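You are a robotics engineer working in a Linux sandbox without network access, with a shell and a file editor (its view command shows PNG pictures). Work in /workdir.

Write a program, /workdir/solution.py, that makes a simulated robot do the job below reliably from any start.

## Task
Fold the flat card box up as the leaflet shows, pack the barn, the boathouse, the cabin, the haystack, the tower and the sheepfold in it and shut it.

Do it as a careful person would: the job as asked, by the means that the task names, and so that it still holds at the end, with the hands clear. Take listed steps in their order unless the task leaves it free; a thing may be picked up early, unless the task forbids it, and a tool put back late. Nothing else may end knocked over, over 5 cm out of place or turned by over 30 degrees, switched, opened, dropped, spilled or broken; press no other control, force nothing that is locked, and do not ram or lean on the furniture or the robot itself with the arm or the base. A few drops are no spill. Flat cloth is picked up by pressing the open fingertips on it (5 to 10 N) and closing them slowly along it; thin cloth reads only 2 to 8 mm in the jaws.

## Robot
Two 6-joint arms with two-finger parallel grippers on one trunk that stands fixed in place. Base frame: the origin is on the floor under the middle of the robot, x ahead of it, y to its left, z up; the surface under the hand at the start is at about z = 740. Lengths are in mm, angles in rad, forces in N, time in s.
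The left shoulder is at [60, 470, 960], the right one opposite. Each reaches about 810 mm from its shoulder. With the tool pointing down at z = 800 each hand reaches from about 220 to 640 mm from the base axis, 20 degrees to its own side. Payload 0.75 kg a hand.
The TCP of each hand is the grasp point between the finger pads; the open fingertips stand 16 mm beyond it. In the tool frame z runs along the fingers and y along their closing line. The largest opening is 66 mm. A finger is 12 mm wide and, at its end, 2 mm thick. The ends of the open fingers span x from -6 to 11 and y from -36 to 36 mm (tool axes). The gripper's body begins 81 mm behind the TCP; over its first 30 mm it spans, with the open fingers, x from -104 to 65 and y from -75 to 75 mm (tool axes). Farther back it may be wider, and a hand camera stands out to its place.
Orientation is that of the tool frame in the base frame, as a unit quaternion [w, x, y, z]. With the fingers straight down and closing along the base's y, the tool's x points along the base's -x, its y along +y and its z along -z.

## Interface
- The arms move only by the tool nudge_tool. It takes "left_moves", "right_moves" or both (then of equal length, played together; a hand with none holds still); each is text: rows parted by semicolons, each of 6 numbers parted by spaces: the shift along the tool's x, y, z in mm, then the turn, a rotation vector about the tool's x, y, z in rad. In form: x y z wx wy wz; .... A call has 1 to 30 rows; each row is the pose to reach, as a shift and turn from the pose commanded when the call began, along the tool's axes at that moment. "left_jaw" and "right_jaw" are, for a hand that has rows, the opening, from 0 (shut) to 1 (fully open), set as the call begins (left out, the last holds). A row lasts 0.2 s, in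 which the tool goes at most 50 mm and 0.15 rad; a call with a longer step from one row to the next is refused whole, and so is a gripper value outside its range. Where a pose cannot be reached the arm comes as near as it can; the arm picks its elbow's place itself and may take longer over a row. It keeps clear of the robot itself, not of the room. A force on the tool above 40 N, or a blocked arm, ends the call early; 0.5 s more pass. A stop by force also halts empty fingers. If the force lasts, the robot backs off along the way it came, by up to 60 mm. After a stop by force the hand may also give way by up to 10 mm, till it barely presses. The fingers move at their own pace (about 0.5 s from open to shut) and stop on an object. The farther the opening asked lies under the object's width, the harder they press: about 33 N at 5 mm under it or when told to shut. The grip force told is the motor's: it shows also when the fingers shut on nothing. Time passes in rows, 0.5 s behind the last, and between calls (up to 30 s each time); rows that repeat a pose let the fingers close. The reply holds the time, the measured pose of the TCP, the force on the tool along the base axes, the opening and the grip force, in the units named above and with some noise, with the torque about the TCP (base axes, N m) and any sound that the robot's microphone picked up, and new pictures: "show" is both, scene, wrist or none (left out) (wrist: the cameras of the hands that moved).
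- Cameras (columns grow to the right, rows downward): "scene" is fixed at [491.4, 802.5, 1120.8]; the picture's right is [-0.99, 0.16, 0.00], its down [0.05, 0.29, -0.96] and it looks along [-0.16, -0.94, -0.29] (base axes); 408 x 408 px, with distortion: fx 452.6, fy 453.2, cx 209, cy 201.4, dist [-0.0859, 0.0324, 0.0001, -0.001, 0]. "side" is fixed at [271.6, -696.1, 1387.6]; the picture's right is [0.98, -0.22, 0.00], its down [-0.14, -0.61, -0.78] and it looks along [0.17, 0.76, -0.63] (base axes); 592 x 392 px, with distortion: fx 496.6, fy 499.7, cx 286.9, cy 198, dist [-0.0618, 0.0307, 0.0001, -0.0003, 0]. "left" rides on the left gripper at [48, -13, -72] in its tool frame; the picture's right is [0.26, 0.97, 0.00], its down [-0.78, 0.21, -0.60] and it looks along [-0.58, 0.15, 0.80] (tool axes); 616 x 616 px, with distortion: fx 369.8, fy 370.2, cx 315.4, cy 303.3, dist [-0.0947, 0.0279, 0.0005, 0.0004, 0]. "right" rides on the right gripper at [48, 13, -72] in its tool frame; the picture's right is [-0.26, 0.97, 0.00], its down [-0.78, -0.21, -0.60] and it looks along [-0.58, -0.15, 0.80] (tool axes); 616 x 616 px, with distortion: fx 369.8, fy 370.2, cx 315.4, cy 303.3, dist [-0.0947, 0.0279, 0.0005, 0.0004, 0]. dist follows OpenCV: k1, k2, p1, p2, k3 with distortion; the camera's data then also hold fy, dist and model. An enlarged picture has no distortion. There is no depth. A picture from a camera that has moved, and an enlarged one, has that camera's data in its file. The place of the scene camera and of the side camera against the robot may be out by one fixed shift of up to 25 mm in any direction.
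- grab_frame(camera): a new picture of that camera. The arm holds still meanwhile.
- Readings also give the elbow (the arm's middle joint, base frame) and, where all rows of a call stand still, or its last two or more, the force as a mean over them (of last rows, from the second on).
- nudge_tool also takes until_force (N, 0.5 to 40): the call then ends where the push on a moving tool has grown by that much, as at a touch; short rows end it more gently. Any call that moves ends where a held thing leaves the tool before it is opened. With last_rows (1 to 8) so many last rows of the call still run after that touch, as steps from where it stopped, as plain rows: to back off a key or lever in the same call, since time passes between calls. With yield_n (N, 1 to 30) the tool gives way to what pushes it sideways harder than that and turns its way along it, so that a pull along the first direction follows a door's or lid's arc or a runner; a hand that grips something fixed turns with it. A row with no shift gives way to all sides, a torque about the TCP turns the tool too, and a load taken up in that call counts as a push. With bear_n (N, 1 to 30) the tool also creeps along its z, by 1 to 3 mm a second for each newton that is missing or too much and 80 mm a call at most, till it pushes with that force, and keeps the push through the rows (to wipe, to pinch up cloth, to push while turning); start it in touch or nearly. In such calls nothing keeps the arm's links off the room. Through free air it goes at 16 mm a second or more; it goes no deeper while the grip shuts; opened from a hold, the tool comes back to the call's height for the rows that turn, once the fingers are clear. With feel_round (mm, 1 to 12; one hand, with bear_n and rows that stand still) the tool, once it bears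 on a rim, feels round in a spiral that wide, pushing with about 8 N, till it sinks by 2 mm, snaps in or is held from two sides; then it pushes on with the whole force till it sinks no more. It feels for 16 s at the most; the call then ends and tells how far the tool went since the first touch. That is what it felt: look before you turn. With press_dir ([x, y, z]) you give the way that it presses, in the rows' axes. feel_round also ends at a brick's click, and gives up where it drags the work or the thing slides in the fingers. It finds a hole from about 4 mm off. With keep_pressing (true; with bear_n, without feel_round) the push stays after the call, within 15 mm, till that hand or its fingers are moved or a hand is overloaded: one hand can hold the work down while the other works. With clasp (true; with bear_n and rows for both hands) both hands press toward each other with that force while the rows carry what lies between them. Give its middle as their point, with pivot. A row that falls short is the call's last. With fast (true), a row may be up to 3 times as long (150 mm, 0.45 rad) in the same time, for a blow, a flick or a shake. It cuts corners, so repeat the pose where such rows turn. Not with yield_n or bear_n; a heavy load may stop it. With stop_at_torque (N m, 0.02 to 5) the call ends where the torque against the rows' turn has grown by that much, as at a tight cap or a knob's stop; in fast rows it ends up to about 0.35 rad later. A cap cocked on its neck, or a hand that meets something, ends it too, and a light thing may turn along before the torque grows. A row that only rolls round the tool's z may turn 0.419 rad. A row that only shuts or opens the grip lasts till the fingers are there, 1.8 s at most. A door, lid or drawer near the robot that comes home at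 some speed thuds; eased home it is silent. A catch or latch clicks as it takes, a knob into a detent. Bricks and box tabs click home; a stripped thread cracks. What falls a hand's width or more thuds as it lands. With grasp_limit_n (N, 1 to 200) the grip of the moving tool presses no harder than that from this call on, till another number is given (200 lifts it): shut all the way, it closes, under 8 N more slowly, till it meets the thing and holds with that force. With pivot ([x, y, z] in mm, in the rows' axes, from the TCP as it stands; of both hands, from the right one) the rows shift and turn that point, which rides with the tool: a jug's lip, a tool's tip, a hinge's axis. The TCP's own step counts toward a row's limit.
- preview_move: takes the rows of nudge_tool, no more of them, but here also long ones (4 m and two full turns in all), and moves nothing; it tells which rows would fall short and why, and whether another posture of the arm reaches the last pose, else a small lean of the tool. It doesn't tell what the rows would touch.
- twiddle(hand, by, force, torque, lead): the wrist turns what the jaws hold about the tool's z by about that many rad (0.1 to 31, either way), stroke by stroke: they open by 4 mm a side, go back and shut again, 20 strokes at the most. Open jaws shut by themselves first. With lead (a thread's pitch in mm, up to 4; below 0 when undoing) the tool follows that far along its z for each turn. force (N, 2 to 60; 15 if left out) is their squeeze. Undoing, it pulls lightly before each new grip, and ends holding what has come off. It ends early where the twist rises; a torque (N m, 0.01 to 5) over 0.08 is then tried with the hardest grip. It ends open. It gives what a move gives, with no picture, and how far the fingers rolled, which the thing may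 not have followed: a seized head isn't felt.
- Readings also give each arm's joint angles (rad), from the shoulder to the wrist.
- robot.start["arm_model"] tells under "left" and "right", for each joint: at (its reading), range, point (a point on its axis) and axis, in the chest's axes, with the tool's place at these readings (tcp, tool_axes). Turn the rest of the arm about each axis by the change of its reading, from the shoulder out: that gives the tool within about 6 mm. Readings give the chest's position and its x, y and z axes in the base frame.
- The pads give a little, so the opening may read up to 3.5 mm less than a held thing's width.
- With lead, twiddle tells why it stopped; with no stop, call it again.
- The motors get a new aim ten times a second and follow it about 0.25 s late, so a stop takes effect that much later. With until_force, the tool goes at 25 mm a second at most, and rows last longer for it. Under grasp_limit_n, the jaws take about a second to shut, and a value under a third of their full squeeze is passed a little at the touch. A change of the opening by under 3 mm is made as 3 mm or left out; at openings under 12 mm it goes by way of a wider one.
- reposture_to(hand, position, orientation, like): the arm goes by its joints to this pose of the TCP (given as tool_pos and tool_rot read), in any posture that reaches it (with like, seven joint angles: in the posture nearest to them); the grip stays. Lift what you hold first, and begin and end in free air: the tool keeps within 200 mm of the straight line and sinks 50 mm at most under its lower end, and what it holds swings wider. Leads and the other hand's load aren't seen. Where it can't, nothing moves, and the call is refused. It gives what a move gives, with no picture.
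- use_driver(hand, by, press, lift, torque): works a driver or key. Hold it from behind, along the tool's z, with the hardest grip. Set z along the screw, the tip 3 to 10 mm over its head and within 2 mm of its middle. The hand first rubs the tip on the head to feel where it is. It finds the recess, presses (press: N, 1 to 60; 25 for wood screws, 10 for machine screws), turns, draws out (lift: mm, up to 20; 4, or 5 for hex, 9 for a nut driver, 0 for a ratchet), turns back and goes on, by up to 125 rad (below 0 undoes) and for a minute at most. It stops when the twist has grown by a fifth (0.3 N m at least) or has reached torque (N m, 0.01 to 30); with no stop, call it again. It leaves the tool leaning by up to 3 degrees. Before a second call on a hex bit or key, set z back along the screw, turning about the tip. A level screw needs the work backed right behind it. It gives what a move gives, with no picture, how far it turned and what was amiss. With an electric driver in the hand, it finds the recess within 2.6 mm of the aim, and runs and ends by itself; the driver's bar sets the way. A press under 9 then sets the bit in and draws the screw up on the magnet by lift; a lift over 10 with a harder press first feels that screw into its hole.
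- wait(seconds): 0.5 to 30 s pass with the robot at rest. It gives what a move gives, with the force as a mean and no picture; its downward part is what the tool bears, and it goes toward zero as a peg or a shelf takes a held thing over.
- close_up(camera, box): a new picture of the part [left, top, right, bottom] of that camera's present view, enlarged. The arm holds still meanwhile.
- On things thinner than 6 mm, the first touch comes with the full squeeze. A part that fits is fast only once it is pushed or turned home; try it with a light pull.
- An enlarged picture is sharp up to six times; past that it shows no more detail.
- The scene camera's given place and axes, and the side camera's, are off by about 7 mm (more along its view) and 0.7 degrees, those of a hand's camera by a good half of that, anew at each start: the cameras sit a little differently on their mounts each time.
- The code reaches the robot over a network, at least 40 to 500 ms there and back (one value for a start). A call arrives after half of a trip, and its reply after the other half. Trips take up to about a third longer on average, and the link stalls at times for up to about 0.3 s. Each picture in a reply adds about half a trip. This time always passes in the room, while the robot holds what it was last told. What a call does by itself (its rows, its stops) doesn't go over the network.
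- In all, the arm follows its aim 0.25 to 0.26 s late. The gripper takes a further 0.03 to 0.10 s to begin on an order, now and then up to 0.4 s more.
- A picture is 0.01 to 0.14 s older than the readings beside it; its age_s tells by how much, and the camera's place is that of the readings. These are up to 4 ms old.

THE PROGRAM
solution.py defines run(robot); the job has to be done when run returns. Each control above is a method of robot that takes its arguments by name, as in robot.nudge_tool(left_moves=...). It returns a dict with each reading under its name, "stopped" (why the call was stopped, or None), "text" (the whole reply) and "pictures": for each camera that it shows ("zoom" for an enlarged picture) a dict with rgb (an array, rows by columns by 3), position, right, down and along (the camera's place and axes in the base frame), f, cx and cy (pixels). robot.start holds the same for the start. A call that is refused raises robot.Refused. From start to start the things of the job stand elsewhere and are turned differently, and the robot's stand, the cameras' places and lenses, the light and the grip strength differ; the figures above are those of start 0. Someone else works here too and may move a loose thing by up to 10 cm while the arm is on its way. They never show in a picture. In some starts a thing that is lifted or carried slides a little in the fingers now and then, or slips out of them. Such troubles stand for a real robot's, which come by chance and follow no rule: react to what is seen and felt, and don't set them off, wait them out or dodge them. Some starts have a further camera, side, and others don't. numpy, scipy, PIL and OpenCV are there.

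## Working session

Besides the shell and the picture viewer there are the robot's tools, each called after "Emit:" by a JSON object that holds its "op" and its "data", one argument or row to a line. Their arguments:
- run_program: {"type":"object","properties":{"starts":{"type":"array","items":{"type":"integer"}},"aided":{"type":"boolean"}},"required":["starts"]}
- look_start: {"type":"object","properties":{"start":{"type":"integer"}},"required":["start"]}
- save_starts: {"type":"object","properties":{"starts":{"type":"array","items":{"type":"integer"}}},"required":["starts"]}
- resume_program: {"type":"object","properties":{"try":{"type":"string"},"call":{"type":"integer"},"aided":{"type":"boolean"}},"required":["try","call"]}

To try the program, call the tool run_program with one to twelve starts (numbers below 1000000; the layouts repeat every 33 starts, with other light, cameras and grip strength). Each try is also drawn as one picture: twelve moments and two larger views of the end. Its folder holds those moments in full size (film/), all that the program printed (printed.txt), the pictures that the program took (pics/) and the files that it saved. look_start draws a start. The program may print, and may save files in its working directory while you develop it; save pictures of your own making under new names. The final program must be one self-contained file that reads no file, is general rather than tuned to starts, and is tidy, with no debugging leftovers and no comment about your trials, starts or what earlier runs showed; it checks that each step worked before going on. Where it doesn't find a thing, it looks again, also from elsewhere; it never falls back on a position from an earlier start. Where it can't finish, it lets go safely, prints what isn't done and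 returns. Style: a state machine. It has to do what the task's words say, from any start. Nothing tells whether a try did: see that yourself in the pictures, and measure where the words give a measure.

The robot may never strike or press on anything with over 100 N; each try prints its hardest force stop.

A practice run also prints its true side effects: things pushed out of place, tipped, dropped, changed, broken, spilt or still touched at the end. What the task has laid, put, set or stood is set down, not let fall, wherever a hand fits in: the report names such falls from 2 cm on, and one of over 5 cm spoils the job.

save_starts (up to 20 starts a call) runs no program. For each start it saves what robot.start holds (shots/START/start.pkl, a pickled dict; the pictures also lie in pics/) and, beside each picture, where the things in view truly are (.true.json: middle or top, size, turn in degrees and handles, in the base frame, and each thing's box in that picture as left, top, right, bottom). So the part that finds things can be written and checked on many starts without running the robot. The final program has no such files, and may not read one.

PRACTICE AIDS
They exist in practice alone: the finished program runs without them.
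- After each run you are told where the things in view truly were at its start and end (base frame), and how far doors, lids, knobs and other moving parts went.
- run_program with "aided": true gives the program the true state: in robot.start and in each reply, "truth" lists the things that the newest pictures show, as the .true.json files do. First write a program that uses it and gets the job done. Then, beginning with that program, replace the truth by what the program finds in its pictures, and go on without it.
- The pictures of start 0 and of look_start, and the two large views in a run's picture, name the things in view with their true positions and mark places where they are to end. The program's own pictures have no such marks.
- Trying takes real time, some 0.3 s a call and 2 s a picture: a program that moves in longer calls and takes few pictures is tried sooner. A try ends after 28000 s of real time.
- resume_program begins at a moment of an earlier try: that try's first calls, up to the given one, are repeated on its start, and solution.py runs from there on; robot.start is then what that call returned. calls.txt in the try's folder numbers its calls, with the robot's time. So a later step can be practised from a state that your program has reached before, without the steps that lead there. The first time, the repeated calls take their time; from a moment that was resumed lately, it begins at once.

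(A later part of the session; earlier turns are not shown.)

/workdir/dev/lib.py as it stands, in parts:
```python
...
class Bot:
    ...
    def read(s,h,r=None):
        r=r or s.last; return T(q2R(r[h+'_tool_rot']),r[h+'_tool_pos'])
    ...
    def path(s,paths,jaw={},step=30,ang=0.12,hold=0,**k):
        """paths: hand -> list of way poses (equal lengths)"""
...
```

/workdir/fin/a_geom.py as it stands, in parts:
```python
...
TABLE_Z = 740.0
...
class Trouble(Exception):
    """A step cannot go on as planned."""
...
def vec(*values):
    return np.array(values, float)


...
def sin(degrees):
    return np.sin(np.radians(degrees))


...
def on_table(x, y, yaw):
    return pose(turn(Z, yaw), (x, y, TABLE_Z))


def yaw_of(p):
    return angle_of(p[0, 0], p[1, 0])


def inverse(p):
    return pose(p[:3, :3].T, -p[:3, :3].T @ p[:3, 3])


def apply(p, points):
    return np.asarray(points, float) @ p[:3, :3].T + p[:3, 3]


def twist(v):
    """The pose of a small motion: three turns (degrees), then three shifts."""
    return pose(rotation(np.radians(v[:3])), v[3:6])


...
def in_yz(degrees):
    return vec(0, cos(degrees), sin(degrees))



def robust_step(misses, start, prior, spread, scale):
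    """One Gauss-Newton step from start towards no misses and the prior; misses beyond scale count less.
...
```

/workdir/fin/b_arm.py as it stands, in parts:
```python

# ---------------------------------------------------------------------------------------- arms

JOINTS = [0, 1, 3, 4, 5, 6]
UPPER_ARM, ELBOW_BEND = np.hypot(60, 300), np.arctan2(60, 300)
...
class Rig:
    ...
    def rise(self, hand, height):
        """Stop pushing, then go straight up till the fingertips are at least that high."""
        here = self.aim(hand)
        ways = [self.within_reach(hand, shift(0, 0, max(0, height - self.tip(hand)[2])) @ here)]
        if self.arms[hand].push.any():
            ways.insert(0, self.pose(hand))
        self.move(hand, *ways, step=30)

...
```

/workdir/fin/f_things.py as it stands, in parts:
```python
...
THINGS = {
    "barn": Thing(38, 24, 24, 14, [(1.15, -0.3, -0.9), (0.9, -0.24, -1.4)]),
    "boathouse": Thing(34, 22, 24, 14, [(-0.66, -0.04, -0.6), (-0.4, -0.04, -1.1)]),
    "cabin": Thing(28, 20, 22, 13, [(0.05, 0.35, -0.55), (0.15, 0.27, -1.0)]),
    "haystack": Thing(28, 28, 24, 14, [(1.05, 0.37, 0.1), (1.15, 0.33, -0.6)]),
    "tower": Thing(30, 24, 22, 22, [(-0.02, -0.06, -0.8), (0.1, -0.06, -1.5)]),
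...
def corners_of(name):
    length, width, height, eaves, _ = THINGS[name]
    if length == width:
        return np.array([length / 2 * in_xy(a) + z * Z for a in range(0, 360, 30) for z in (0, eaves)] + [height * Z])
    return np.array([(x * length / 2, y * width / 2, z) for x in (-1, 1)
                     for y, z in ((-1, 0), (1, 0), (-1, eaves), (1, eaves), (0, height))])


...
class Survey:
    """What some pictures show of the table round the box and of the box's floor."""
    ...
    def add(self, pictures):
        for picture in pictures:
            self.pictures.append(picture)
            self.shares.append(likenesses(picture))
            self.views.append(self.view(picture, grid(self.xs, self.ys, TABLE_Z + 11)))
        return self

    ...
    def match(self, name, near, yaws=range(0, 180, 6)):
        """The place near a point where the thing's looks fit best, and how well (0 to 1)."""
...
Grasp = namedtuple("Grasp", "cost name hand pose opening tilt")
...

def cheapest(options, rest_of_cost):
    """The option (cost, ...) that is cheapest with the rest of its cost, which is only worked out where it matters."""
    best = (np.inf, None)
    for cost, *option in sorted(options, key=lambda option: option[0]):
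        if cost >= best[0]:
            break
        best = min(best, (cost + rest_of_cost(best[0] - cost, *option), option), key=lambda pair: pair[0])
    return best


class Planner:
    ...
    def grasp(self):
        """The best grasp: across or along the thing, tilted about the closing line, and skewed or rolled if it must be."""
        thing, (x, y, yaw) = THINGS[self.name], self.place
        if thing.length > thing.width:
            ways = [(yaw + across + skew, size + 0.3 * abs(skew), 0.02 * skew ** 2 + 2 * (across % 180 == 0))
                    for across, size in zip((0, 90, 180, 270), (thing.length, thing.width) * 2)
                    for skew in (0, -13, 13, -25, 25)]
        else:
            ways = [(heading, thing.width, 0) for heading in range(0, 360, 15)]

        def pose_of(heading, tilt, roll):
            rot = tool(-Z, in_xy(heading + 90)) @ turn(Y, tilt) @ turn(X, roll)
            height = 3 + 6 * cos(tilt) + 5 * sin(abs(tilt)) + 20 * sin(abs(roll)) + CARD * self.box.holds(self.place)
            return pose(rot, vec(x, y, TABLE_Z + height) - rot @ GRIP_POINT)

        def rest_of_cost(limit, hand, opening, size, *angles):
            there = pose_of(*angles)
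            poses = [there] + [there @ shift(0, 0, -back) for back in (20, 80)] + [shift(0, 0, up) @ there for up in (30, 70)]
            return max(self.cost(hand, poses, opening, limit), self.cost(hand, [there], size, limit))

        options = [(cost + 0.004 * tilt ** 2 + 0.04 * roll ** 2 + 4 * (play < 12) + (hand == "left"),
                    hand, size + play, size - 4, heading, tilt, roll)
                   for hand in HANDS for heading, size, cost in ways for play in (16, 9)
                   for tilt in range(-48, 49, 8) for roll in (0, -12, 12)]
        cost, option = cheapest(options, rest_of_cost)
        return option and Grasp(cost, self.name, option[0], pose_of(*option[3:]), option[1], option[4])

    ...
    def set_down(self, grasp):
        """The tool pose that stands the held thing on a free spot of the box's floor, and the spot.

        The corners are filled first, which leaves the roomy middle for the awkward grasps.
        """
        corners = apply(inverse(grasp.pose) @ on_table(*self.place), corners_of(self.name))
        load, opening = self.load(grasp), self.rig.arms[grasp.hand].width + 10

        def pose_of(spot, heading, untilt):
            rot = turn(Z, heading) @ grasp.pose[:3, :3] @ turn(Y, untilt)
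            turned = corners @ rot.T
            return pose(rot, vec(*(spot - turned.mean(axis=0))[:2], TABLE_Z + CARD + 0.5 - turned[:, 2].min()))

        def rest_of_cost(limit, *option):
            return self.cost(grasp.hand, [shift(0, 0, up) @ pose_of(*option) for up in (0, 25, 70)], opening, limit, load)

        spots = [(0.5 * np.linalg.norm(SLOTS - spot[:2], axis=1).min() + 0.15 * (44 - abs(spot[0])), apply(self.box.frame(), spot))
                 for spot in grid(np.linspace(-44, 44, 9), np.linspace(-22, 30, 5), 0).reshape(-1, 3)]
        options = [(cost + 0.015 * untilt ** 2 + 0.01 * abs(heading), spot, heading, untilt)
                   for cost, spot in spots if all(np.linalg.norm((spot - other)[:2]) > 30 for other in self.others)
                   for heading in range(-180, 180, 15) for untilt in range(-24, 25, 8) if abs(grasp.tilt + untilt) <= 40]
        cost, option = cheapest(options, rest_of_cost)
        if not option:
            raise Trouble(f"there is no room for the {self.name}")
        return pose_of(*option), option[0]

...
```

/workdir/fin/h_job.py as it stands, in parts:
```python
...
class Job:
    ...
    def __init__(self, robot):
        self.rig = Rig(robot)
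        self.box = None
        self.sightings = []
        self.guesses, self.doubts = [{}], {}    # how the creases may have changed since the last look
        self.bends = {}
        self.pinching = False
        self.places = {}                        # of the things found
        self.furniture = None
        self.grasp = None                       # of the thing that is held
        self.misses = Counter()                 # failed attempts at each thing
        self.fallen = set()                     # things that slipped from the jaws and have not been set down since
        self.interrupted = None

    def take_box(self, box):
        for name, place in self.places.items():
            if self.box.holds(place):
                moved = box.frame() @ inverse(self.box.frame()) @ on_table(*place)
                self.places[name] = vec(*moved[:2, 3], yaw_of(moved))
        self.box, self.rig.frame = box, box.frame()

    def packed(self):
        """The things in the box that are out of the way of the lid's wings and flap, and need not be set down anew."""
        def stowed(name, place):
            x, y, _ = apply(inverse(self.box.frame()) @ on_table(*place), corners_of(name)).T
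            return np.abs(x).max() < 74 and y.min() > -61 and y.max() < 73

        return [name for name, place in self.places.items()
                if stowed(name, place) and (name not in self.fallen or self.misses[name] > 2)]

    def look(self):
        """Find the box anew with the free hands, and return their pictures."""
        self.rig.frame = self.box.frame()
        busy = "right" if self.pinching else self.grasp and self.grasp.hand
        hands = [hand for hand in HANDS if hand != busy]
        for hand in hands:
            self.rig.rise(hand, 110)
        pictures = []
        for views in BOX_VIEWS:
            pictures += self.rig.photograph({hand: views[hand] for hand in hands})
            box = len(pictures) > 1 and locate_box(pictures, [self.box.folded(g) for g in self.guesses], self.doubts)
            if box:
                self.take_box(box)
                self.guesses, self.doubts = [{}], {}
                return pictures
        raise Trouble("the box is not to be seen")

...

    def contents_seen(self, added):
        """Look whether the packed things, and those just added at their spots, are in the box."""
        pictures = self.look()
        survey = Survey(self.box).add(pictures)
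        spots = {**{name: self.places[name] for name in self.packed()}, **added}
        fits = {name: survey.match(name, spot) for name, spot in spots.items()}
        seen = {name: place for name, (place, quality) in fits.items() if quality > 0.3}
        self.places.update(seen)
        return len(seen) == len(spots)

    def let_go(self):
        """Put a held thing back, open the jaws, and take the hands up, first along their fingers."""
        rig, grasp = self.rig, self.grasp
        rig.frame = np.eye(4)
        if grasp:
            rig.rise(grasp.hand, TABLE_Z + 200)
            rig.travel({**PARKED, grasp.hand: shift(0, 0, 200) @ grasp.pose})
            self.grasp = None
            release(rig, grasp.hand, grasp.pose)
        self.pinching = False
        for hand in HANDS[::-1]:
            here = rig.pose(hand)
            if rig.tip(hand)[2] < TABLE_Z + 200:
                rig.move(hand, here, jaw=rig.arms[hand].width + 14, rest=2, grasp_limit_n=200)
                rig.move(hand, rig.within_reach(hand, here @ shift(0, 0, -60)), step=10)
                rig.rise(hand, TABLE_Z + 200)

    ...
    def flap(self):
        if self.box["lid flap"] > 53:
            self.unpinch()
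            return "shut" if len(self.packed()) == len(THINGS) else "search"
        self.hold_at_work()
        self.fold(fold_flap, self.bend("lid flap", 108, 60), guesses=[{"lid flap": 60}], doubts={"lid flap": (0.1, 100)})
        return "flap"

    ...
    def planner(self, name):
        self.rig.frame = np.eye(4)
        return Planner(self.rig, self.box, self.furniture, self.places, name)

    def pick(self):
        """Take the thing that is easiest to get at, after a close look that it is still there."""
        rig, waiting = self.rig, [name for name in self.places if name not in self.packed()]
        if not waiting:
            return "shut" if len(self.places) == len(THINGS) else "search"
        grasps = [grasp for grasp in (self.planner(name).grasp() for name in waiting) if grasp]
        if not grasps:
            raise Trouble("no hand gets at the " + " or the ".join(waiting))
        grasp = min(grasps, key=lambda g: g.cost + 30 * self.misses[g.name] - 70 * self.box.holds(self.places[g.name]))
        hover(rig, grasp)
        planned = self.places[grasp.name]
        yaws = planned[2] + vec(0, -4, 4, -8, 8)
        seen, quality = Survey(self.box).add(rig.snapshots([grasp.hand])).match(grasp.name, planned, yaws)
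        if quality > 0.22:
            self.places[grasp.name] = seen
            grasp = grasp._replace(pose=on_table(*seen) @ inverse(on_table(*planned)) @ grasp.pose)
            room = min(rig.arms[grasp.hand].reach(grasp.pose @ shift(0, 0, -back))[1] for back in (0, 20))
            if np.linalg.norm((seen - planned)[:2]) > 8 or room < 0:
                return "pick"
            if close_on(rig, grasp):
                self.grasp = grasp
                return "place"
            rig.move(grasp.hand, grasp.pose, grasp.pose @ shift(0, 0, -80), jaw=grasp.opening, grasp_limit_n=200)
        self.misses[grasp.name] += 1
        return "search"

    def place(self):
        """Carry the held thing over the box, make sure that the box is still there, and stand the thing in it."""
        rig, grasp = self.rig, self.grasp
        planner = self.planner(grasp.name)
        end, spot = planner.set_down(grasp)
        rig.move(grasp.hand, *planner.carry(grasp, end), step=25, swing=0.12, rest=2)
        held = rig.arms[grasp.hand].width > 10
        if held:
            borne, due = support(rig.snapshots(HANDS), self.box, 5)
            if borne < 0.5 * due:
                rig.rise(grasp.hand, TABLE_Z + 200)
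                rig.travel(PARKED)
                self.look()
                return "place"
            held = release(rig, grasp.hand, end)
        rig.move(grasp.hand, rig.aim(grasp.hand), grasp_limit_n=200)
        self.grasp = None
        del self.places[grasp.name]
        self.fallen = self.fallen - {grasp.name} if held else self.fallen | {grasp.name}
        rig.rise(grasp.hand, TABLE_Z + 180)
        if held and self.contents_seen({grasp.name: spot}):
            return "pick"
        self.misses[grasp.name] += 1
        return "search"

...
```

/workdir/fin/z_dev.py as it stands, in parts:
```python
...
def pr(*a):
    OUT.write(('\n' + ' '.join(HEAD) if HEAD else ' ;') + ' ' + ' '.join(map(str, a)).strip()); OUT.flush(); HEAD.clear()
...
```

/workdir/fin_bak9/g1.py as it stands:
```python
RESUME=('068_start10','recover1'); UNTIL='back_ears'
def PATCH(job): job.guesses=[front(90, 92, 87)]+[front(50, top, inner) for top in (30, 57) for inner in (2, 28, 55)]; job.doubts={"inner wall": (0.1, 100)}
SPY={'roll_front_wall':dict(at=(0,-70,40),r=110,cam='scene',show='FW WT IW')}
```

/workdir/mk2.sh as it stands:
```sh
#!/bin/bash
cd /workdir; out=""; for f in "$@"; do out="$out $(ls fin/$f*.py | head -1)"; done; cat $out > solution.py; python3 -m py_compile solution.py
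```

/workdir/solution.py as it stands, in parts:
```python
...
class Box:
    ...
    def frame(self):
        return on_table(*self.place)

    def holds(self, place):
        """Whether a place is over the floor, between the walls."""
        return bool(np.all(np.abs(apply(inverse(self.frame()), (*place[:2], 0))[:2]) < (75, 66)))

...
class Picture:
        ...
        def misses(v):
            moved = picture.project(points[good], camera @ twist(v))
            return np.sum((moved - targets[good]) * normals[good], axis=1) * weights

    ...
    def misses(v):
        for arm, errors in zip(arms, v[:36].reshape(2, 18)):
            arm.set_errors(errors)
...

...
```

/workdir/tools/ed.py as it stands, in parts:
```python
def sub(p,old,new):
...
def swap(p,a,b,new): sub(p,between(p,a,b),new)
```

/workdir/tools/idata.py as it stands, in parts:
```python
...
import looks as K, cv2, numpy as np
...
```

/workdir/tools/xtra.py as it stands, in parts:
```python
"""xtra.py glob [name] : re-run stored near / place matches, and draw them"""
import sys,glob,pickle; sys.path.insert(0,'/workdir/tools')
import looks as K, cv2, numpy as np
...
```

```bash
cd /workdir; cat fin/z_dev.py fin/g1.py sum.sh; cat tools/ed.py; ls runs | tail -20; ls runs/073_start69; df -h . | tail -1
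```

```text
import glob, copy, pickle, time, sys, os, zlib, traceback
np.set_printoptions(precision=1, suppress=True, linewidth=200)
OUT = open('o.txt', 'w')
HEAD = []; LAST = {}
def pr(*a):
    OUT.write(('\n' + ' '.join(HEAD) if HEAD else ' ;') + ' ' + ' '.join(map(str, a)).strip()); OUT.flush(); HEAD.clear()
SHORT = dict(zip(PANELS, 'floor RS LS RFE LFE RBE LBE FW WT IW BW lid RW LW F'.split()))
DRY = globals().get('DRY'); N = [0]; TRUTH = {}; NOW = [0.0]; LOOKS = []; REF = []; PEAK = np.zeros(2); EXTRA = []
def things(r):
    t = r.get('truth') or []
    if isinstance(t, dict):
        t = t['things'] if 'things' in t else [x for v in t.values() for x in (v['things'] if isinstance(v, dict) else v)]
    return {x['name'].replace('flat card box ', ''): x for x in t}
_call = Rig.call
def _c(s, name, **k):
    r = _call(s, name, **k); PEAK[:] = np.maximum(PEAK, [np.linalg.norm(r.get(h + '_ft_force', 0)) for h in HANDS]); N[0] += 1; NOW[0] = r.get('time', 0)
    if r.get('stopped'): pr('  STOP c%d' % N[0], r['stopped'][11:].replace(' hand', '').replace('the ', '')[:24], *[x.lineno for x in traceback.extract_stack() if x.name not in ('_c', 'play', 'follow', '<lambda>', 'move_both', 'move', '_m') and x.filename.endswith('solution.py')][-1:])
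    for l in r.get('text', '').split('\n'):
        if 'heard' in l or 'short' in l: pr('  c%d' % N[0], l[:120])
    if k.get('show'): TRUTH.update({n: dict(t, at=NOW[0]) for n, t in things(r).items()})
    return r
Rig.call = _c
def pack_pic(p): return dict(data=dict(p.data, rgb=cv2.imencode('.png', p.data['rgb'])[1]), hand=p.arm.name, joints=p.joints)
def arm_state(job): return {h: dict(a.__dict__) for h, a in job.rig.arms.items()}
def report(job, since):
    b = job.box; T = {n: t for n, t in TRUTH.items() if t['at'] > since}; out = []
    for n, a in zip(PANELS, b.angles):
        t = T.get(n, {}).get('now')
        if abs(a - LAST.get(n, 0)) > 4 or (t and abs(t - a) > 9): LAST[n] = a; out.append('%s %.0f%s' % (SHORT[n], a, '' if t is None else '/%.0f' % t if abs(t - a) > 1.5 else '='))
    t = T.get('flat card box'); e = ''
    if t:
        d = b.place - [*t['centre'][:2], t['yaw']]
        if not REF: REF.append(d)
        e = d - REF[0]
    pr('  box', b.place.round().astype(int), e if len(e) and np.abs(e).max() > 1.5 else '', ' '.join(out), 'F%d/%d' % tuple(PEAK) * bool(PEAK.max() > 32)); PEAK[:] = 0
_locate = locate_box
def locate_box(pictures, expected, doubts):
    if DRY: return expected[0]
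    t = time.process_time(); box = _locate(pictures, expected, doubts)
    LOOKS.append(dict(state=STATE[0], pics=[pack_pic(p) for p in pictures] if STATE[0] not in ('search', 'place') or not box else [], expected=[(e.place, e.angles) for e in expected], doubts=doubts, box=box and (box.place, box.angles), truth={n: t for n, t in TRUTH.items() if t['at'] > NOW[0] - 12}))
    if not box: pr('  not found')
    else:
        b, d = support(pictures, box); b / (d + 30) < 0.75 and pr('  q %.2f n %d %.1fs' % (b / (d + 30), d, time.process_time() - t))
    return box
STATE = ['']; print = lambda *a: pr('  !!', *a, *[x.lineno for x in traceback.extract_tb(sys.exc_info()[2])][1:4])
def item_error(name, place):
    t = TRUTH.get(name)
    if t is None or place is None or not REF: return ''
    d = place - [*t['centre'][:2], t['yaw']] - REF[0] * [1, 1, 0]; d[2] = (d[2] + 90) % 180 - 90
    return '%s z%d%s' % (d.round().astype(int), t['centre'][2] - 740, ' old' * (t['at'] < NOW[0] - 30))
def wrap(owner, name, after):
    f = getattr(owner, name) if owner else globals()[name]
    def g(*a, **k):
        out = f(*a, **k); after(out, sys._getframe(1).f_code.co_name, *a); return out
    setattr(owner, name, g) if owner else globals().__setitem__(name, g)
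wrap(Survey, 'match', lambda o, by, s, name, near, *y: (by == 'pick' or by == 'contents_seen' and (o[1] < 0.5 or name not in JOB.places)) and (pr(name[:3] * (name in JOB.places and by != 'pick'), 'q%.2f' % o[1], item_error(name, o[0])), o[1] < 0.45 and EXTRA.append(dict(by=by, name=name, near=near, yaws=y, pics=[pack_pic(p) for p in s.pictures], box=(s.box.place, s.box.angles), truth=dict(TRUTH)))))
def found(o, by, s):
    EXTRA.append(dict(by='find', pics=[pack_pic(p) for p in s.pictures], box=(s.box.place, s.box.angles), truth=dict(TRUTH)) if sum(e['by'] == 'find' for e in EXTRA) < 2 else dict(by=''))
    E = {n: item_error(n, p).split(' z')[0] for n, p in o.items()}
    pr('found', len(o), *['%s%s' % (n[:3], e or o[n].round()) for n, e in E.items() if not e or (np.abs(np.array(e[1:-1].split(), int)) > [4, 4, 200 if n == 'haystack' else 10]).any()])
wrap(Survey, 'find', found)
wrap(None, 'hover', lambda o, by, r, g: pr('  grasp', g.name, g.hand[0], 'c%.0f t%d o%d' % (g.cost, g.tilt, g.opening), g.pose[:2, 3].round().astype(int)))
wrap(None, 'close_on', lambda o, by, r, g: pr('  w%.0f' % r.arms[g.hand].width))
wrap(None, 'support', lambda o, by, *a: by == 'place' and pr('s%.2f' % (o[0] / max(o[1], 1))))
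_move = Rig.move; CAMS = {}
def spy(s, hand, tag):
    cfg = SPY[tag[0]]; cam = cfg.get('cam', 'scene'); 
    if cam not in CAMS: CAMS[cam] = s.robot.grab_frame(camera=cam)['pictures'][cam]; N[0] += 1
    d = CAMS[cam]; C = camera_pose(d)
    l = apply(inverse(C), apply(s.frame, cfg['at'])); u, v = d['f'] * l[:2] / l[2] + [d['cx'], d['cy']]; r = cfg.get('r', 90) * d['f'] / l[2]
    H, W = d['rgb'].shape[:2]; rp = s.robot.close_up(camera=cam, box=[int(max(u - r, 0)), int(max(v - r, 0)), int(min(u + r, W)), int(min(v + r, H))]); N[0] += 1
    T = things(rp); t = T.get('flat card box'); a = s.arms[hand]
    where = t and np.r_[apply(inverse(s.frame), np.array(t['centre']) + np.r_[REF[0][:2], 0])[:2], t['yaw'] + REF[0][2] - yaw_of(s.frame)]
    pr(' c%d @%d' % (N[0], tag[1]), hand[0], 'w%.1f' % a.width, s.tip(hand, -1), s.tip(hand, 1)[1:], 'lag', (s.aim(hand) - s.pose(hand))[:3, 3], 'box', where, ' '.join('%s %.0f' % (SHORT[n], T[n]['now']) for n in PANELS if n in T and SHORT[n] in cfg['show'].split()))
def _m(s, hand, *ways, **k):
    out = _move(s, hand, *ways, **k); f = sys._getframe(1)
    if f.f_code.co_name in globals().get('SPY', {}) and not DRY: spy(s, hand, (f.f_code.co_name, f.f_lineno))
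    return out
Rig.move = _m
def drop_in_carry(plan):
    '''dev test: open the jaws part way through the n-th carry'''
    count = [0]; move = Rig.move
    def m(s, hand, *ways, **k):
        if sys._getframe(1).f_code.co_name == 'place' and len(ways) > 5:
            count[0] += 1
            if count[0] in plan:
                i = plan[count[0]]; move(s, hand, *ways[:i], **k); pr('DROP', s.tip(hand)); move(s, hand, s.aim(hand), jaw=50, rest=3); move(s, hand, s.aim(hand), jaw=0, rest=3); ways = ways[i:]
        return move(s, hand, *ways, **k)
    Rig.move = m
def run(robot):
    state = 'survey'; cfg = globals().get('RESUME')
    if cfg:
        ms = [(sum(np.linalg.norm(m['arms'][h]['reading'][:3, 3] - robot.start[h + '_tool_pos']) for h in HANDS), f, k, m) for f in glob.glob('/workdir/runs/%s/marks.pkl' % cfg[0]) for k, m in pickle.load(open(f, 'rb')).items() if k.startswith(cfg[1])]
        d, f, k, m = min(ms, key=lambda x: x[0]); pr('resume', f[14:-10], k, '%.1f' % d); state = cfg[2] if len(cfg) > 2 else m['state']; N[0] = m['n']; REF.extend(m['ref'])
        job = Job.__new__(Job); job.__dict__.update(dict(guesses=[{}], doubts={}, interrupted=None, places={}, furniture=None, grasp=None, fallen=set(), sightings=[])); job.__dict__.update(m['job']); job.misses = Counter(getattr(job, 'misses', [])); job.grasp = job.grasp and Grasp(*job.grasp); job.box = Box(*m['box']); job.rig = Rig.__new__(Rig); job.rig.__dict__.update(robot=robot, frame=job.box.frame(), clicks=m.get('clicks', 0), arms={})
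        for h, d in m['arms'].items(): job.rig.arms[h] = a = Arm.__new__(Arm); a.__dict__.update(d)
    else: job = Job(robot)
    marks = {}; tries = {}; globals()['JOB'] = job; globals().get('HOOK', id)(job)
    try:
        while state != 'done' and state != globals().get('UNTIL'):
            tries[state] = tries.get(state, 0) + 1; STATE[0] = state; t0 = NOW[0]
            if tries[state] > globals().get('TRIES', {}).get(state, STATES[state][0]): pr('GIVE UP', state); break
            if job.box and not DRY:
                marks[state + str(tries[state])] = dict(state=state, clicks=job.rig.clicks, n=N[0], ref=list(REF), arms=arm_state(job), box=(job.box.place, job.box.angles), job=copy.deepcopy({k: tuple(v) if k == 'grasp' and v else np.float32(v) if k == 'furniture' and v is not None else v for k, v in job.__dict__.items() if k not in ('rig', 'box', 'sightings')}))
            n0 = N[0]; HEAD[:] = [state + str(tries[state]), 'c%d' % N[0]]
            state = job.step(state)
            if STATE[0] == 'measure': REF.clear()
            if DRY: DRY.show(STATE[0])
            elif job.box and N[0] > n0 and STATE[0] not in ('pick', 'place', 'lay_out'): report(job, NOW[0] - 12)
    except Exception: pr(traceback.format_exc()[-700:])
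    HEAD[:] = ['end']; pr(state, 'c%d t%d cpu %d\n' % (N[0], NOW[0], time.process_time()))
    if not DRY:
        pickle.dump(marks, open('marks.pkl', 'wb')); pickle.dump(dict(looks=LOOKS, arms=arm_state(job), extra=globals().get('EXTRA')), open('looks.pkl', 'wb'))
def HOOK(job):
    s = zlib.crc32(job.rig.robot.start['pictures']['left']['rgb'].tobytes()); r = np.random.default_rng(s)
    drop_in_carry({int(r.integers(2, 7)): int(r.choice([5, 10, 13, 14, 15, 16]))})
#!/bin/bash
# short digest of runs: only lines that are out of the ordinary
cd /workdir; for d in runs/$1*; do echo "== ${d#runs/} $(tail -2 $d/o.txt | grep ^end) | $(grep -o '^[a-z_]*[0-9]*' $d/o.txt | sed 's/[0-9]*$//' | uniq -c | awk '{printf "%s%s ", substr($2,1,7), ($1>1?$1:"")}' | sed 's/survey //; s/\(pick place \)/P/g')"
sed 's/STOP c[0-9]* row [0-9]* ([a-z]*): held thin[g ]*[0-9]* ; //g' $d/o.txt | grep -E '!!|STOP|GIVE|not found|Error|; q 0|c[0-9]* q 0|q0\.[0-4]|w[0-9]$|s0\.[0-6]|F3[6-9]|F4|/3[6-9]$|found [0-5]|found 6 [a-z]|short|thud' | cut -c1-${2:-190} | head -${3:-10}; done
def sub(p,old,new):
    p='/workdir/fin/'+p; s=open(p).read(); assert s.count(old)==1,(p,old,s.count(old)); open(p,'w').write(s.replace(old,new))
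def between(p,a,b):
    s=open('/workdir/fin/'+p).read(); i=s.index(a); return s[i:s.index(b,i+1) if b else None]
def swap(p,a,b,new): sub(p,between(p,a,b),new)
070_start4
070_start5
071_start40
071_start44
071_start50
071_start58
071_start61
071_start66
072_start68
072_start75
072_start78
072_start87
072_start88
072_start93
073_start67
073_start69
073_start79
073_start81
073_start95
073_start96
calls.txt
film
film.png
looks.pkl
marks.pkl
o.txt
pics
printed.txt
solution.py
/dev/vda        252G  4.9G   77G   6% /
```

```bash
cd /workdir; cut -c1-260 runs/073_start69/calls.txt | head -12; ls runs/073_start69/pics | head; ls runs/073_start69/pics | wc -l; cat runs/073_start69/printed.txt | head; python3 -m pyflakes --version; python3 -c "import pycodestyle" ; cat runs/073_start79/o.txt | cut -c1-220
```

```text
1 2.0 s nudge_tool
2 3.1 s nudge_tool
3 7.9 s nudge_tool
4 9.0 s nudge_tool
5 12.9 s nudge_tool
6 14.1 s nudge_tool
7 18.4 s nudge_tool
8 20.5 s nudge_tool
9 22.9 s nudge_tool
10 28.6 s nudge_tool
11 30.3 s nudge_tool
12 33.4 s nudge_tool
000_left.json
000_left.png
000_right.json
000_right.png
000_scene.json
000_scene.png
000_side.json
000_side.png
002_left.json
002_left.png
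226

survey1 c0 box [353  -5 -11]
measure1 c12 box [383 -35   0]
sides1 c28 box [386 -39   1]  LS 94= LFE -40= LBE -38/-40 F32/22
sides2 c54 box [338 -42  -1]  RS 96 RFE -45= RBE -44
front_ears1 c91 box [380 -44   0]  RS 88 RFE 87=
front_ears2 c117 box [381 -46   0]  LS 89= LFE 89/87
front_wall1 c133 box [382 -46   0]  FW 53/51 WT 33/31 IW -5/2
roll_over1 c153 STOP c163 row 4 (right): held thin 2104 ; c175 heard: click, click ; box [382 -48   0]  FW 90= WT 93= IW 87=
back_ears1 c179 box [383 -48   0]  LFE 81/90 RBE 91=
back_ears2 c193 box [382 -49   0]  LFE 80/90 LBE 93
back_wall1 c203 box [382 -52   0]  BW 41
wings1 c216 STOP c229 row 3 (left): held thing 2104 ; box [380 -51   1]  RFE 83/90 RW 95
wings2 c238 STOP c250 row 4 (left): held thing 2104 ; STOP c253 row 3 (left): held thing 2104 ; STOP c255 row 2 (left): held thing 2104 ; box [384 -50  -1]  LW 94
flap1 c264 box [383 -51  -1]  WT 97/93 F 58=
flap2 c276 box [383 -51  -1]
search1 c279 found 6 ; box [382 -50  -1]
pick1 c291 grasp cabin l c1 t0 o36 [542 257] ; q0.88 [-2  3 -2] z11 ; w19
place1 c298 s0.93 ; q0.70 [0 1 1] z14
pick2 c310 grasp sheepfold r c3 t-8 o40 [ 557 -194] ; q0.57 [2 2 2] z8 ; w24
place2 c317 s0.92 ; q0.70 [0 1 0] z11
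pick3 c329 grasp barn l c3 t-8 o54 [599 213] ; q0.84 [0 2 2] z12 ; w37
place3 c336 s0.83 ; q0.79 [ 1  0 -2] z15
pick4 c348 grasp haystack r c4 t-32 o44 [543 -21] ; q0.83 [  3   4 -90] z12 ; w27
place4 c355 s0.84 ; q0.80 [  1   1 -75] z15
pick5 c367 grasp boathouse r c6 t24 o50 [592 -85] ; q0.88 [1 3 1] z12 ; w33
place5 c374 DROP [542.7 -52.2 812.4]
search2 c381 found 6 ; found 6 ; box [383 -50  -1]
pick6 c399 grasp tower l c17 t-32 o46 [589  43] ; q0.69 [2 1 1] z11 ; w29
place6 c406 s0.89 ; q0.59 [  2   1 -12] z14
pick7 c418 grasp boathouse r c12 t-48 o38 [598  -6] ; q0.57 [0 3 3] z11 ; w23
place7 c425 s0.87 ; q0.53 [3 0 2] z14
shut1 c437 box [381 -53   0]  LFE 84/90 RBE 84 LBE 84 IW 94/88 BW 88= lid 92= F 89/86
end done c459 t1183 cpu 76
python3.13: No module named pyflakes
Traceback (most recent call last):
  File "<string>", line 1, in <module>
    import pycodestyle
ModuleNotFoundError: No module named 'pycodestyle'
```

```bash
cd /workdir; cp -r fin fin_bak10; cd tools; cat > /tmp/e1.py <<'EOF'
import sys; sys.path.insert(0,'/workdir/tools')
from ed import *
sub('a_geom.py', "sin(degrees))\n\n\n\ndef robust_step", "sin(degrees))\n\n\ndef robust_step")
sub('b_arm.py', "\n# ---------------------------------------------------------------------------------------- arms", "\n\n# ---------------------------------------------------------------------------------------- arms")
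# cost limit
sub('f_things.py', '''def cheapest(options, rest_of_cost):
    """The option (cost, ...) that is cheapest with the rest of its cost, which is only worked out where it matters."""
    best = (np.inf, None)
''', '''def cheapest(options, rest_of_cost, limit=np.inf):
    """The option (cost, ...) that is cheapest with the rest of its cost, which is only worked out where it matters."""
    best = (limit, None)
''')
sub('f_things.py', '''        cost, option = cheapest(options, rest_of_cost)
        return option and Grasp(''', '''        cost, option = cheapest(options, rest_of_cost, 45 if self.box.holds(self.place) else 110)
        return option and Grasp(''')
sub('f_things.py', '''        """The best grasp: across or along the thing, tilted about the closing line, and skewed or rolled if it must be."""
''', '''        """The best grasp: across or along the thing, tilted about the closing line, and skewed or rolled if it must be.

        None where all are too risky; a thing that is in the box already is worth less of a risk.
        """
''')
sub('f_things.py', "on a free spot of the box's floor, and the spot.", "on a free spot of the box's floor.")
sub('f_things.py', "return pose_of(*option), option[0]", "return pose_of(*option)")
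sub('h_job.py', "        self.fallen = set()                     # things that slipped from the jaws and have not been set down since\n", "")
swap('h_job.py', "    def take_box(self, box):", "    def look(self):", '''    def take_box(self, box):
        for name, place in self.places.items():
            if self.box.holds(place):
                self.places[name] = carried(place, self.box.frame(), box.frame())
        self.box, self.rig.frame = box, box.frame()

    def packed(self):
        """The things in the box that are out of the way of the lid's wings and flap."""
        def stowed(name, place):
            x, y, _ = apply(inverse(self.box.frame()) @ on_table(*place), corners_of(name)).T
            return np.abs(x).max() < 74 and y.min() > -61 and y.max() < 73

        return [name for name, place in self.places.items() if stowed(name, place)]

    def all_inside(self):
        return sum(map(self.box.holds, self.places.values())) == len(THINGS)

''')
sub('a_geom.py', '''def twist(v):''', '''def carried(place, start, end):
    """Where a place on the table gets to when it rides along from one pose to another."""
    moved = end @ inverse(start) @ on_table(*place)
    return vec(*moved[:2, 3], yaw_of(moved))


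def twist(v):''')
swap('h_job.py', "    def contents_seen(self, added):", "    def let_go(self):", '''    def contents_seen(self):
        """Look whether the packed things are where they were set down."""
        pictures = self.look()
        survey = Survey(self.box).add(pictures)
        fits = {name: survey.match(name, self.places[name]) for name in self.packed()}
        seen = {name: place for name, (place, quality) in fits.items() if quality > 0.3}
        self.places.update(seen)
        return len(seen) == len(fits)

''')
sub('h_job.py', '''return "shut" if len(self.packed()) == len(THINGS) else "search"''', '''return "shut" if self.all_inside() else "search"''')
sub('h_job.py', '''        if not waiting:
            return "shut" if len(self.places) == len(THINGS) else "search"
        grasps = [grasp for grasp in (self.planner(name).grasp() for name in waiting) if grasp]
        if not grasps:
            raise Trouble("no hand gets at the " + " or the ".join(waiting))
''', '''        grasps = [grasp for grasp in (self.planner(name).grasp() for name in waiting if self.misses[name] < 5) if grasp]
        if not grasps:
            return "shut" if self.all_inside() else "search"
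''')
sub('h_job.py', "end, spot = planner.set_down(grasp)", "end = planner.set_down(grasp)")
sub('h_job.py', '''        del self.places[grasp.name]
        self.fallen = self.fallen - {grasp.name} if held else self.fallen | {grasp.name}
        rig.rise(grasp.hand, TABLE_Z + 180)
        if held and self.contents_seen({grasp.name: spot}):
            return "pick"
''', '''        origin = self.places.pop(grasp.name)
        rig.rise(grasp.hand, TABLE_Z + 180)
        if held:
            self.places[grasp.name] = carried(origin, grasp.pose, end)
            if self.contents_seen():
                return "pick"
''')
sub('z_dev.py', "by == 'contents_seen' and (o[1] < 0.5 or name not in JOB.places)) and (pr(name[:3] * (name in JOB.places and by != 'pick'),", "by == 'contents_seen' and (o[1] < 0.5 or name == list(JOB.places)[-1])) and (pr(name[:3] * (name != list(JOB.places)[-1] and by != 'pick'),")
EOF
python3 /tmp/e1.py; cd ..; grep -n "set_down" tools/*.py; cat > tools/lint.py <<'EOF'
import ast,sys,re,collections
src=open(sys.argv[1] if len(sys.argv)>1 else '/workdir/solution.py').read(); t=ast.parse(src)
loads=collections.Counter([n.id for n in ast.walk(t) if isinstance(n,ast.Name) and isinstance(n.ctx,ast.Load)]+[n.attr for n in ast.walk(t) if isinstance(n,ast.Attribute) and isinstance(n.ctx,ast.Load)])
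strs={n.value for n in ast.walk(t) if isinstance(n,ast.Constant) and isinstance(n.value,str)}
for n in ast.walk(t):
    if isinstance(n,(ast.FunctionDef,ast.ClassDef)) and not loads[n.name] and n.name not in strs and not n.name.startswith('__'): print('unused def',n.name)
    if isinstance(n,ast.Attribute) and isinstance(n.ctx,ast.Store) and not loads[n.attr]: print('unused attr',n.attr)
    if isinstance(n,ast.FunctionDef):
        l={m.id for m in ast.walk(n) if isinstance(m,ast.Name) and isinstance(m.ctx,ast.Load)}
        s={m.id for m in ast.walk(n) if isinstance(m,ast.Name) and isinstance(m.ctx,ast.Store)}|{a.arg for a in n.args.args}
        for v in s-l-{'_','self'}: print('unused local',n.name,v)
for n in t.body:
    if isinstance(n,ast.Assign):
        for m in ast.walk(n):
            if isinstance(m,ast.Name) and isinstance(m.ctx,ast.Store) and not loads[m.id]: print('unused global',m.id)
import builtins
defined={n.name for n in ast.walk(t) if isinstance(n,(ast.FunctionDef,ast.ClassDef,ast.ExceptHandler))}|{n.id for n in ast.walk(t) if isinstance(n,ast.Name) and isinstance(n.ctx,ast.Store)}|{n.arg for n in ast.walk(t) if isinstance(n,ast.arg)}|{(n.asname or n.name) for n in ast.walk(t) if isinstance(n,ast.alias)}|set(dir(builtins))
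print('undefined',{n.id for n in ast.walk(t) if isinstance(n,ast.Name)}-defined)
L=src.split('\n'); print(len(L),'lines; >120:',sum(len(l)>120 for l in L),' >130:',[(i+1,len(l)) for i,l in enumerate(L) if len(l)>130])
EOF
./mk2.sh a_ b_ c_ d_ e_ f_ h_; python3 tools/lint.py; awk 'length>120{print FNR": "$0}' solution.py | wc
```

```text
tools/evp.py:12:        g,p=min(gs,key=lambda g:g[0].cost); arms[g.hand].width=g.opening-16; end,spot=p.set_down(g); way=p.carry(g,end)
tools/xpl.py:11:        g,p=min(gs,key=lambda g:g[0].cost); a=arms[g.hand]; a.width=g.opening-16; a.aim=a.reach(g.pose)[0]; end,spot=p.set_down(g); way=p.carry(g,end)
unused local raise_front_wall box
unused def run
undefined set()
2023 lines; >120: 22  >130: [(1551, 131)]
     22     406    2885
```

```bash
cd /workdir; sed -i 's/end,spot=p.set_down(g)/end=p.set_down(g); spot=carried(p.place,g.pose,end)/' tools/xpl.py tools/evp.py; awk 'length>120{print FILENAME":"FNR": "$0}' fin/[a-f]_*.py fin/h_*.py; cat tools/dry2.py | head -60
```

```text
fin/b_arm.py:190:         A hand that is stopped while it presses hard on purpose goes on with less force; one that feels its way stays there.
fin/b_arm.py:197:         left = {hand: plan[min(len(plan) * played // len(commands[hand]), len(plan) - 1):] for hand, plan in plans.items()}
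fin/b_arm.py:225:                 plans[hand] += [(blend(p0, p1, share), f0 + share * (f1 - f0)) for share in np.arange(1, count + 1) / count]
fin/b_arm.py:227:         return self.follow({hand: plan + plan[-1:] * rest for hand, plan in plans.items()}, jaws or {}, frozen, **options)
fin/b_arm.py:265:         return pose(rot, np.asarray(target, float) - rot @ (mount[:3, 3] + distance * unit(mount[:3, 2] - 0.4 * mount[:3, 1])))
fin/d_see.py:71:     return cv2.remap(np.asarray(image, np.float32), table, None, cv2.INTER_LINEAR).ravel()[:count].reshape(pixels.shape[:-1])
fin/e_fold.py:197:         rig.move("right", *[far_finger(*step, 56) for step in ((-115, 84, 35), (-80, 92, 35), (-55, 89, 32), (-39, 75, 20),
fin/e_fold.py:403:             rig.move("right", (far_finger(y, z, 12, width), -Z), (far_finger(y - 1, z - 2, 0, width), -2 * Z), swing=0.06)
fin/e_fold.py:406:                                 for height, push in ((z - 3, 2), (58, 3), (52.2, 4), (52.2, 8))], jaw=to_wall, step=3, rest=3)
fin/f_things.py:65:     rough = shares["sheepfold"] * np.clip(variance / 0.06 ** 2, 0, 1) * picture.clear      # stone, in part as grey as the table
fin/f_things.py:125:                                  for like, shapes in zip(likes, templates(name, yaw, eye))]) for eye, likes, weights in patches)
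fin/f_things.py:146:         Leaflets lean away from the robot; all else counts as upright.  On the left the table ends, so only paper counts there.
fin/f_things.py:163:         upright = solid(covered & (ground[..., 1] < self.box.place[1] - 120) & (cv2.dilate(leaning, np.ones((7, 7))) == 0))
fin/f_things.py:252:             poses = [there] + [there @ shift(0, 0, -back) for back in (20, 80)] + [shift(0, 0, up) @ there for up in (30, 70)]
fin/f_things.py:282:             return self.cost(grasp.hand, [shift(0, 0, up) @ pose_of(*option) for up in (0, 25, 70)], opening, limit, load)
fin/f_things.py:284:         spots = [(0.5 * np.linalg.norm(SLOTS - spot[:2], axis=1).min() + 0.15 * (44 - abs(spot[0])), apply(self.box.frame(), spot))
fin/f_things.py:288:                    for heading in range(-180, 180, 15) for untilt in range(-24, 25, 8) if abs(grasp.tilt + untilt) <= 40]
fin/f_things.py:313: PARKED = {"left": pose(tool(lean(15, -25), -X), (280, 250, 1010)), "right": pose(tool(lean(15, 30), -X), (280, -300, 990))}
fin/h_job.py:38: # The box's distance and turn: to have its left side clear of the robot's stand, its right side within reach, and for the rest.
fin/h_job.py:246:                 self.fold(fold_front_ear, way, self.bend(name, 150, 85), guesses=[{name: 85}], doubts={name: (-60, 130)})
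fin/h_job.py:296:         self.fold(fold_flap, self.bend("lid flap", 108, 60), guesses=[{"lid flap": 60}], doubts={"lid flap": (0.1, 100)})
fin/h_job.py:377:                   guesses=[{"back wall": 88, "lid": 92, "lid flap": 87}, {"back wall": 52, "lid": 55, "lid flap": 62}, {}])
"""dry run with a perfect fake robot: reach and clearances per state.  dry2.py start [x y yaw]"""
import sys,pickle,os; sys.path.insert(0,'/workdir/tools'); os.chdir('/tmp')
import numpy as np, clear
from scipy.spatial.transform import Rotation as Ro
class Fake:
    class Refused(Exception): pass
    def __init__(s): s.worst={}; s.t=0; s.quiet=False; s.all={}
    def init(s,n):
        s.start=pickle.load(open('/workdir/shots/%d/start.pkl'%n,'rb')); s.A={h:G['Arm'](h,s.start) for h in('left','right')}; s.P={h:a.reading for h,a in s.A.items()}; s.w={h:66 for h in s.A}; s.t=0; s.n=n
    def reply(s,text=''):
        r=dict(text=text,stopped=None,time=s.t,pictures=s.start['pictures'])
        for h,P in s.P.items():
            q=Ro.from_matrix(P[:3,:3]).as_quat(); r.update({h+'_tool_pos':P[:3,3],h+'_tool_rot':q[[3,0,1,2]],h+'_gripper_width':s.w[h],h+'_ft_force':[0,0,0],h+'_gripper_force':0})
        return r
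    def note(s,k,v):
        if v<s.worst.get(k,(999,))[0]:
            f=sys._getframe(2)
            while f.f_code.co_name in('nudge_tool','call','_c','play','follow','move_both','move','travel','rise','_m'): f=f.f_back
            s.worst[k]=(v,f.f_lineno)
    def nudge_tool(s,**k):
        P0=dict(s.P); R={h:[np.array(r.split(),float) for r in k[h+'_moves'].split(';')] for h in s.P if h+'_moves' in k}; n=len(next(iter(R.values()))); s.t+=0.2*n+0.7
        for h in R:
            if h+'_jaw' in k: s.w[h]=66*k[h+'_jaw']
        for i in range(n):
            for h in R:
                P=P0[h]@G['pose'](G['rotation'](R[h][i][3:]),R[h][i][:3]); d,a=G['gap'](P,s.P[h]); assert d<50 and a<0.15
                s.note('-jump',-np.degrees(np.abs(s.A[h].solve(P)[0]-s.A[h].solve(s.P[h])[0]).max())); s.P[h]=P
            if i%2 and i<n-1: continue
            X={}
            for h,a in s.A.items():
                q,room=a.reach(s.P[h]); X[h]=Y=clear.hand(s.P[h],s.w[h],a.chain(q)[2])
                if h in R:
                    z=Y[(Y[:,0]>405)&(Y[:,1]<-235),2]
                    for kk,v in(('plate',clear.plate(Y)),('table',Y[clear.NF:,2].min()-740),('room',room),('q5',np.degrees(q[4])),('street',z.min()-740 if len(z) else 999)): s.note(kk,v)
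            s.note('hands',clear.between(X['left'],X['right']))
        return s.reply('click' if k.get('grasp_limit_n')==3 else '')
    def wait(s,seconds): s.t+=seconds; return s.reply()
    def show(s,tag):
        if not s.quiet: print('%-11s t%4.0f'%(tag,s.t),' '.join('%s %.0f@%d'%(k,*v) for k,v in sorted(s.worst.items())))
        for k,v in s.worst.items(): s.all[tag,k]=min(s.all.get((tag,k),(999,)),v+(s.n,))
        s.worst={}
F=Fake(); G={'DRY':F,'UNTIL':'search'}; exec(open('/workdir/solution.py').read(),G); LAY=pickle.load(open('/workdir/tools/lay.pkl','rb'))
G['pr']=lambda *a:print(*a) if 'Traceback' in str(a[0]) or 'Error' in str(a[0]) or 'Trouble' in str(a[0]) else 0
def go(n,off=(0,0,0)):
    F.init(n); b=LAY[n]['flat card box']; Box=G['Box']
    def cur(): return Box([*b['centre'][:2],b['yaw']]) if G['STATE'][0]=='survey' else Box(G['JOB'].box.place+[0,0,off[2]])
    G.update(search_box=lambda *a:cur(),sight_blank=lambda p,b:p,calibrate=lambda a,s:(cur(),[9,9]),Picture=lambda *a:0)
    G['locate_box']=lambda p,e,d:Box(e[0].place+(off if G['STATE'][0]=='sides' and e[0]['right side'] else 0),e[0].angles)
    G['run'](F)
if __name__=='__main__':
    if sys.argv[1]=='all':
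        F.quiet=True; G['UNTIL']='measure'
        for n in range(33): go(n)
        for k,v in sorted(F.all.items()): print(k,'%.0f line %d start %d'%v)
    else: go(int(sys.argv[1]),np.array(sys.argv[2:5] or [0,0,0],float))
```

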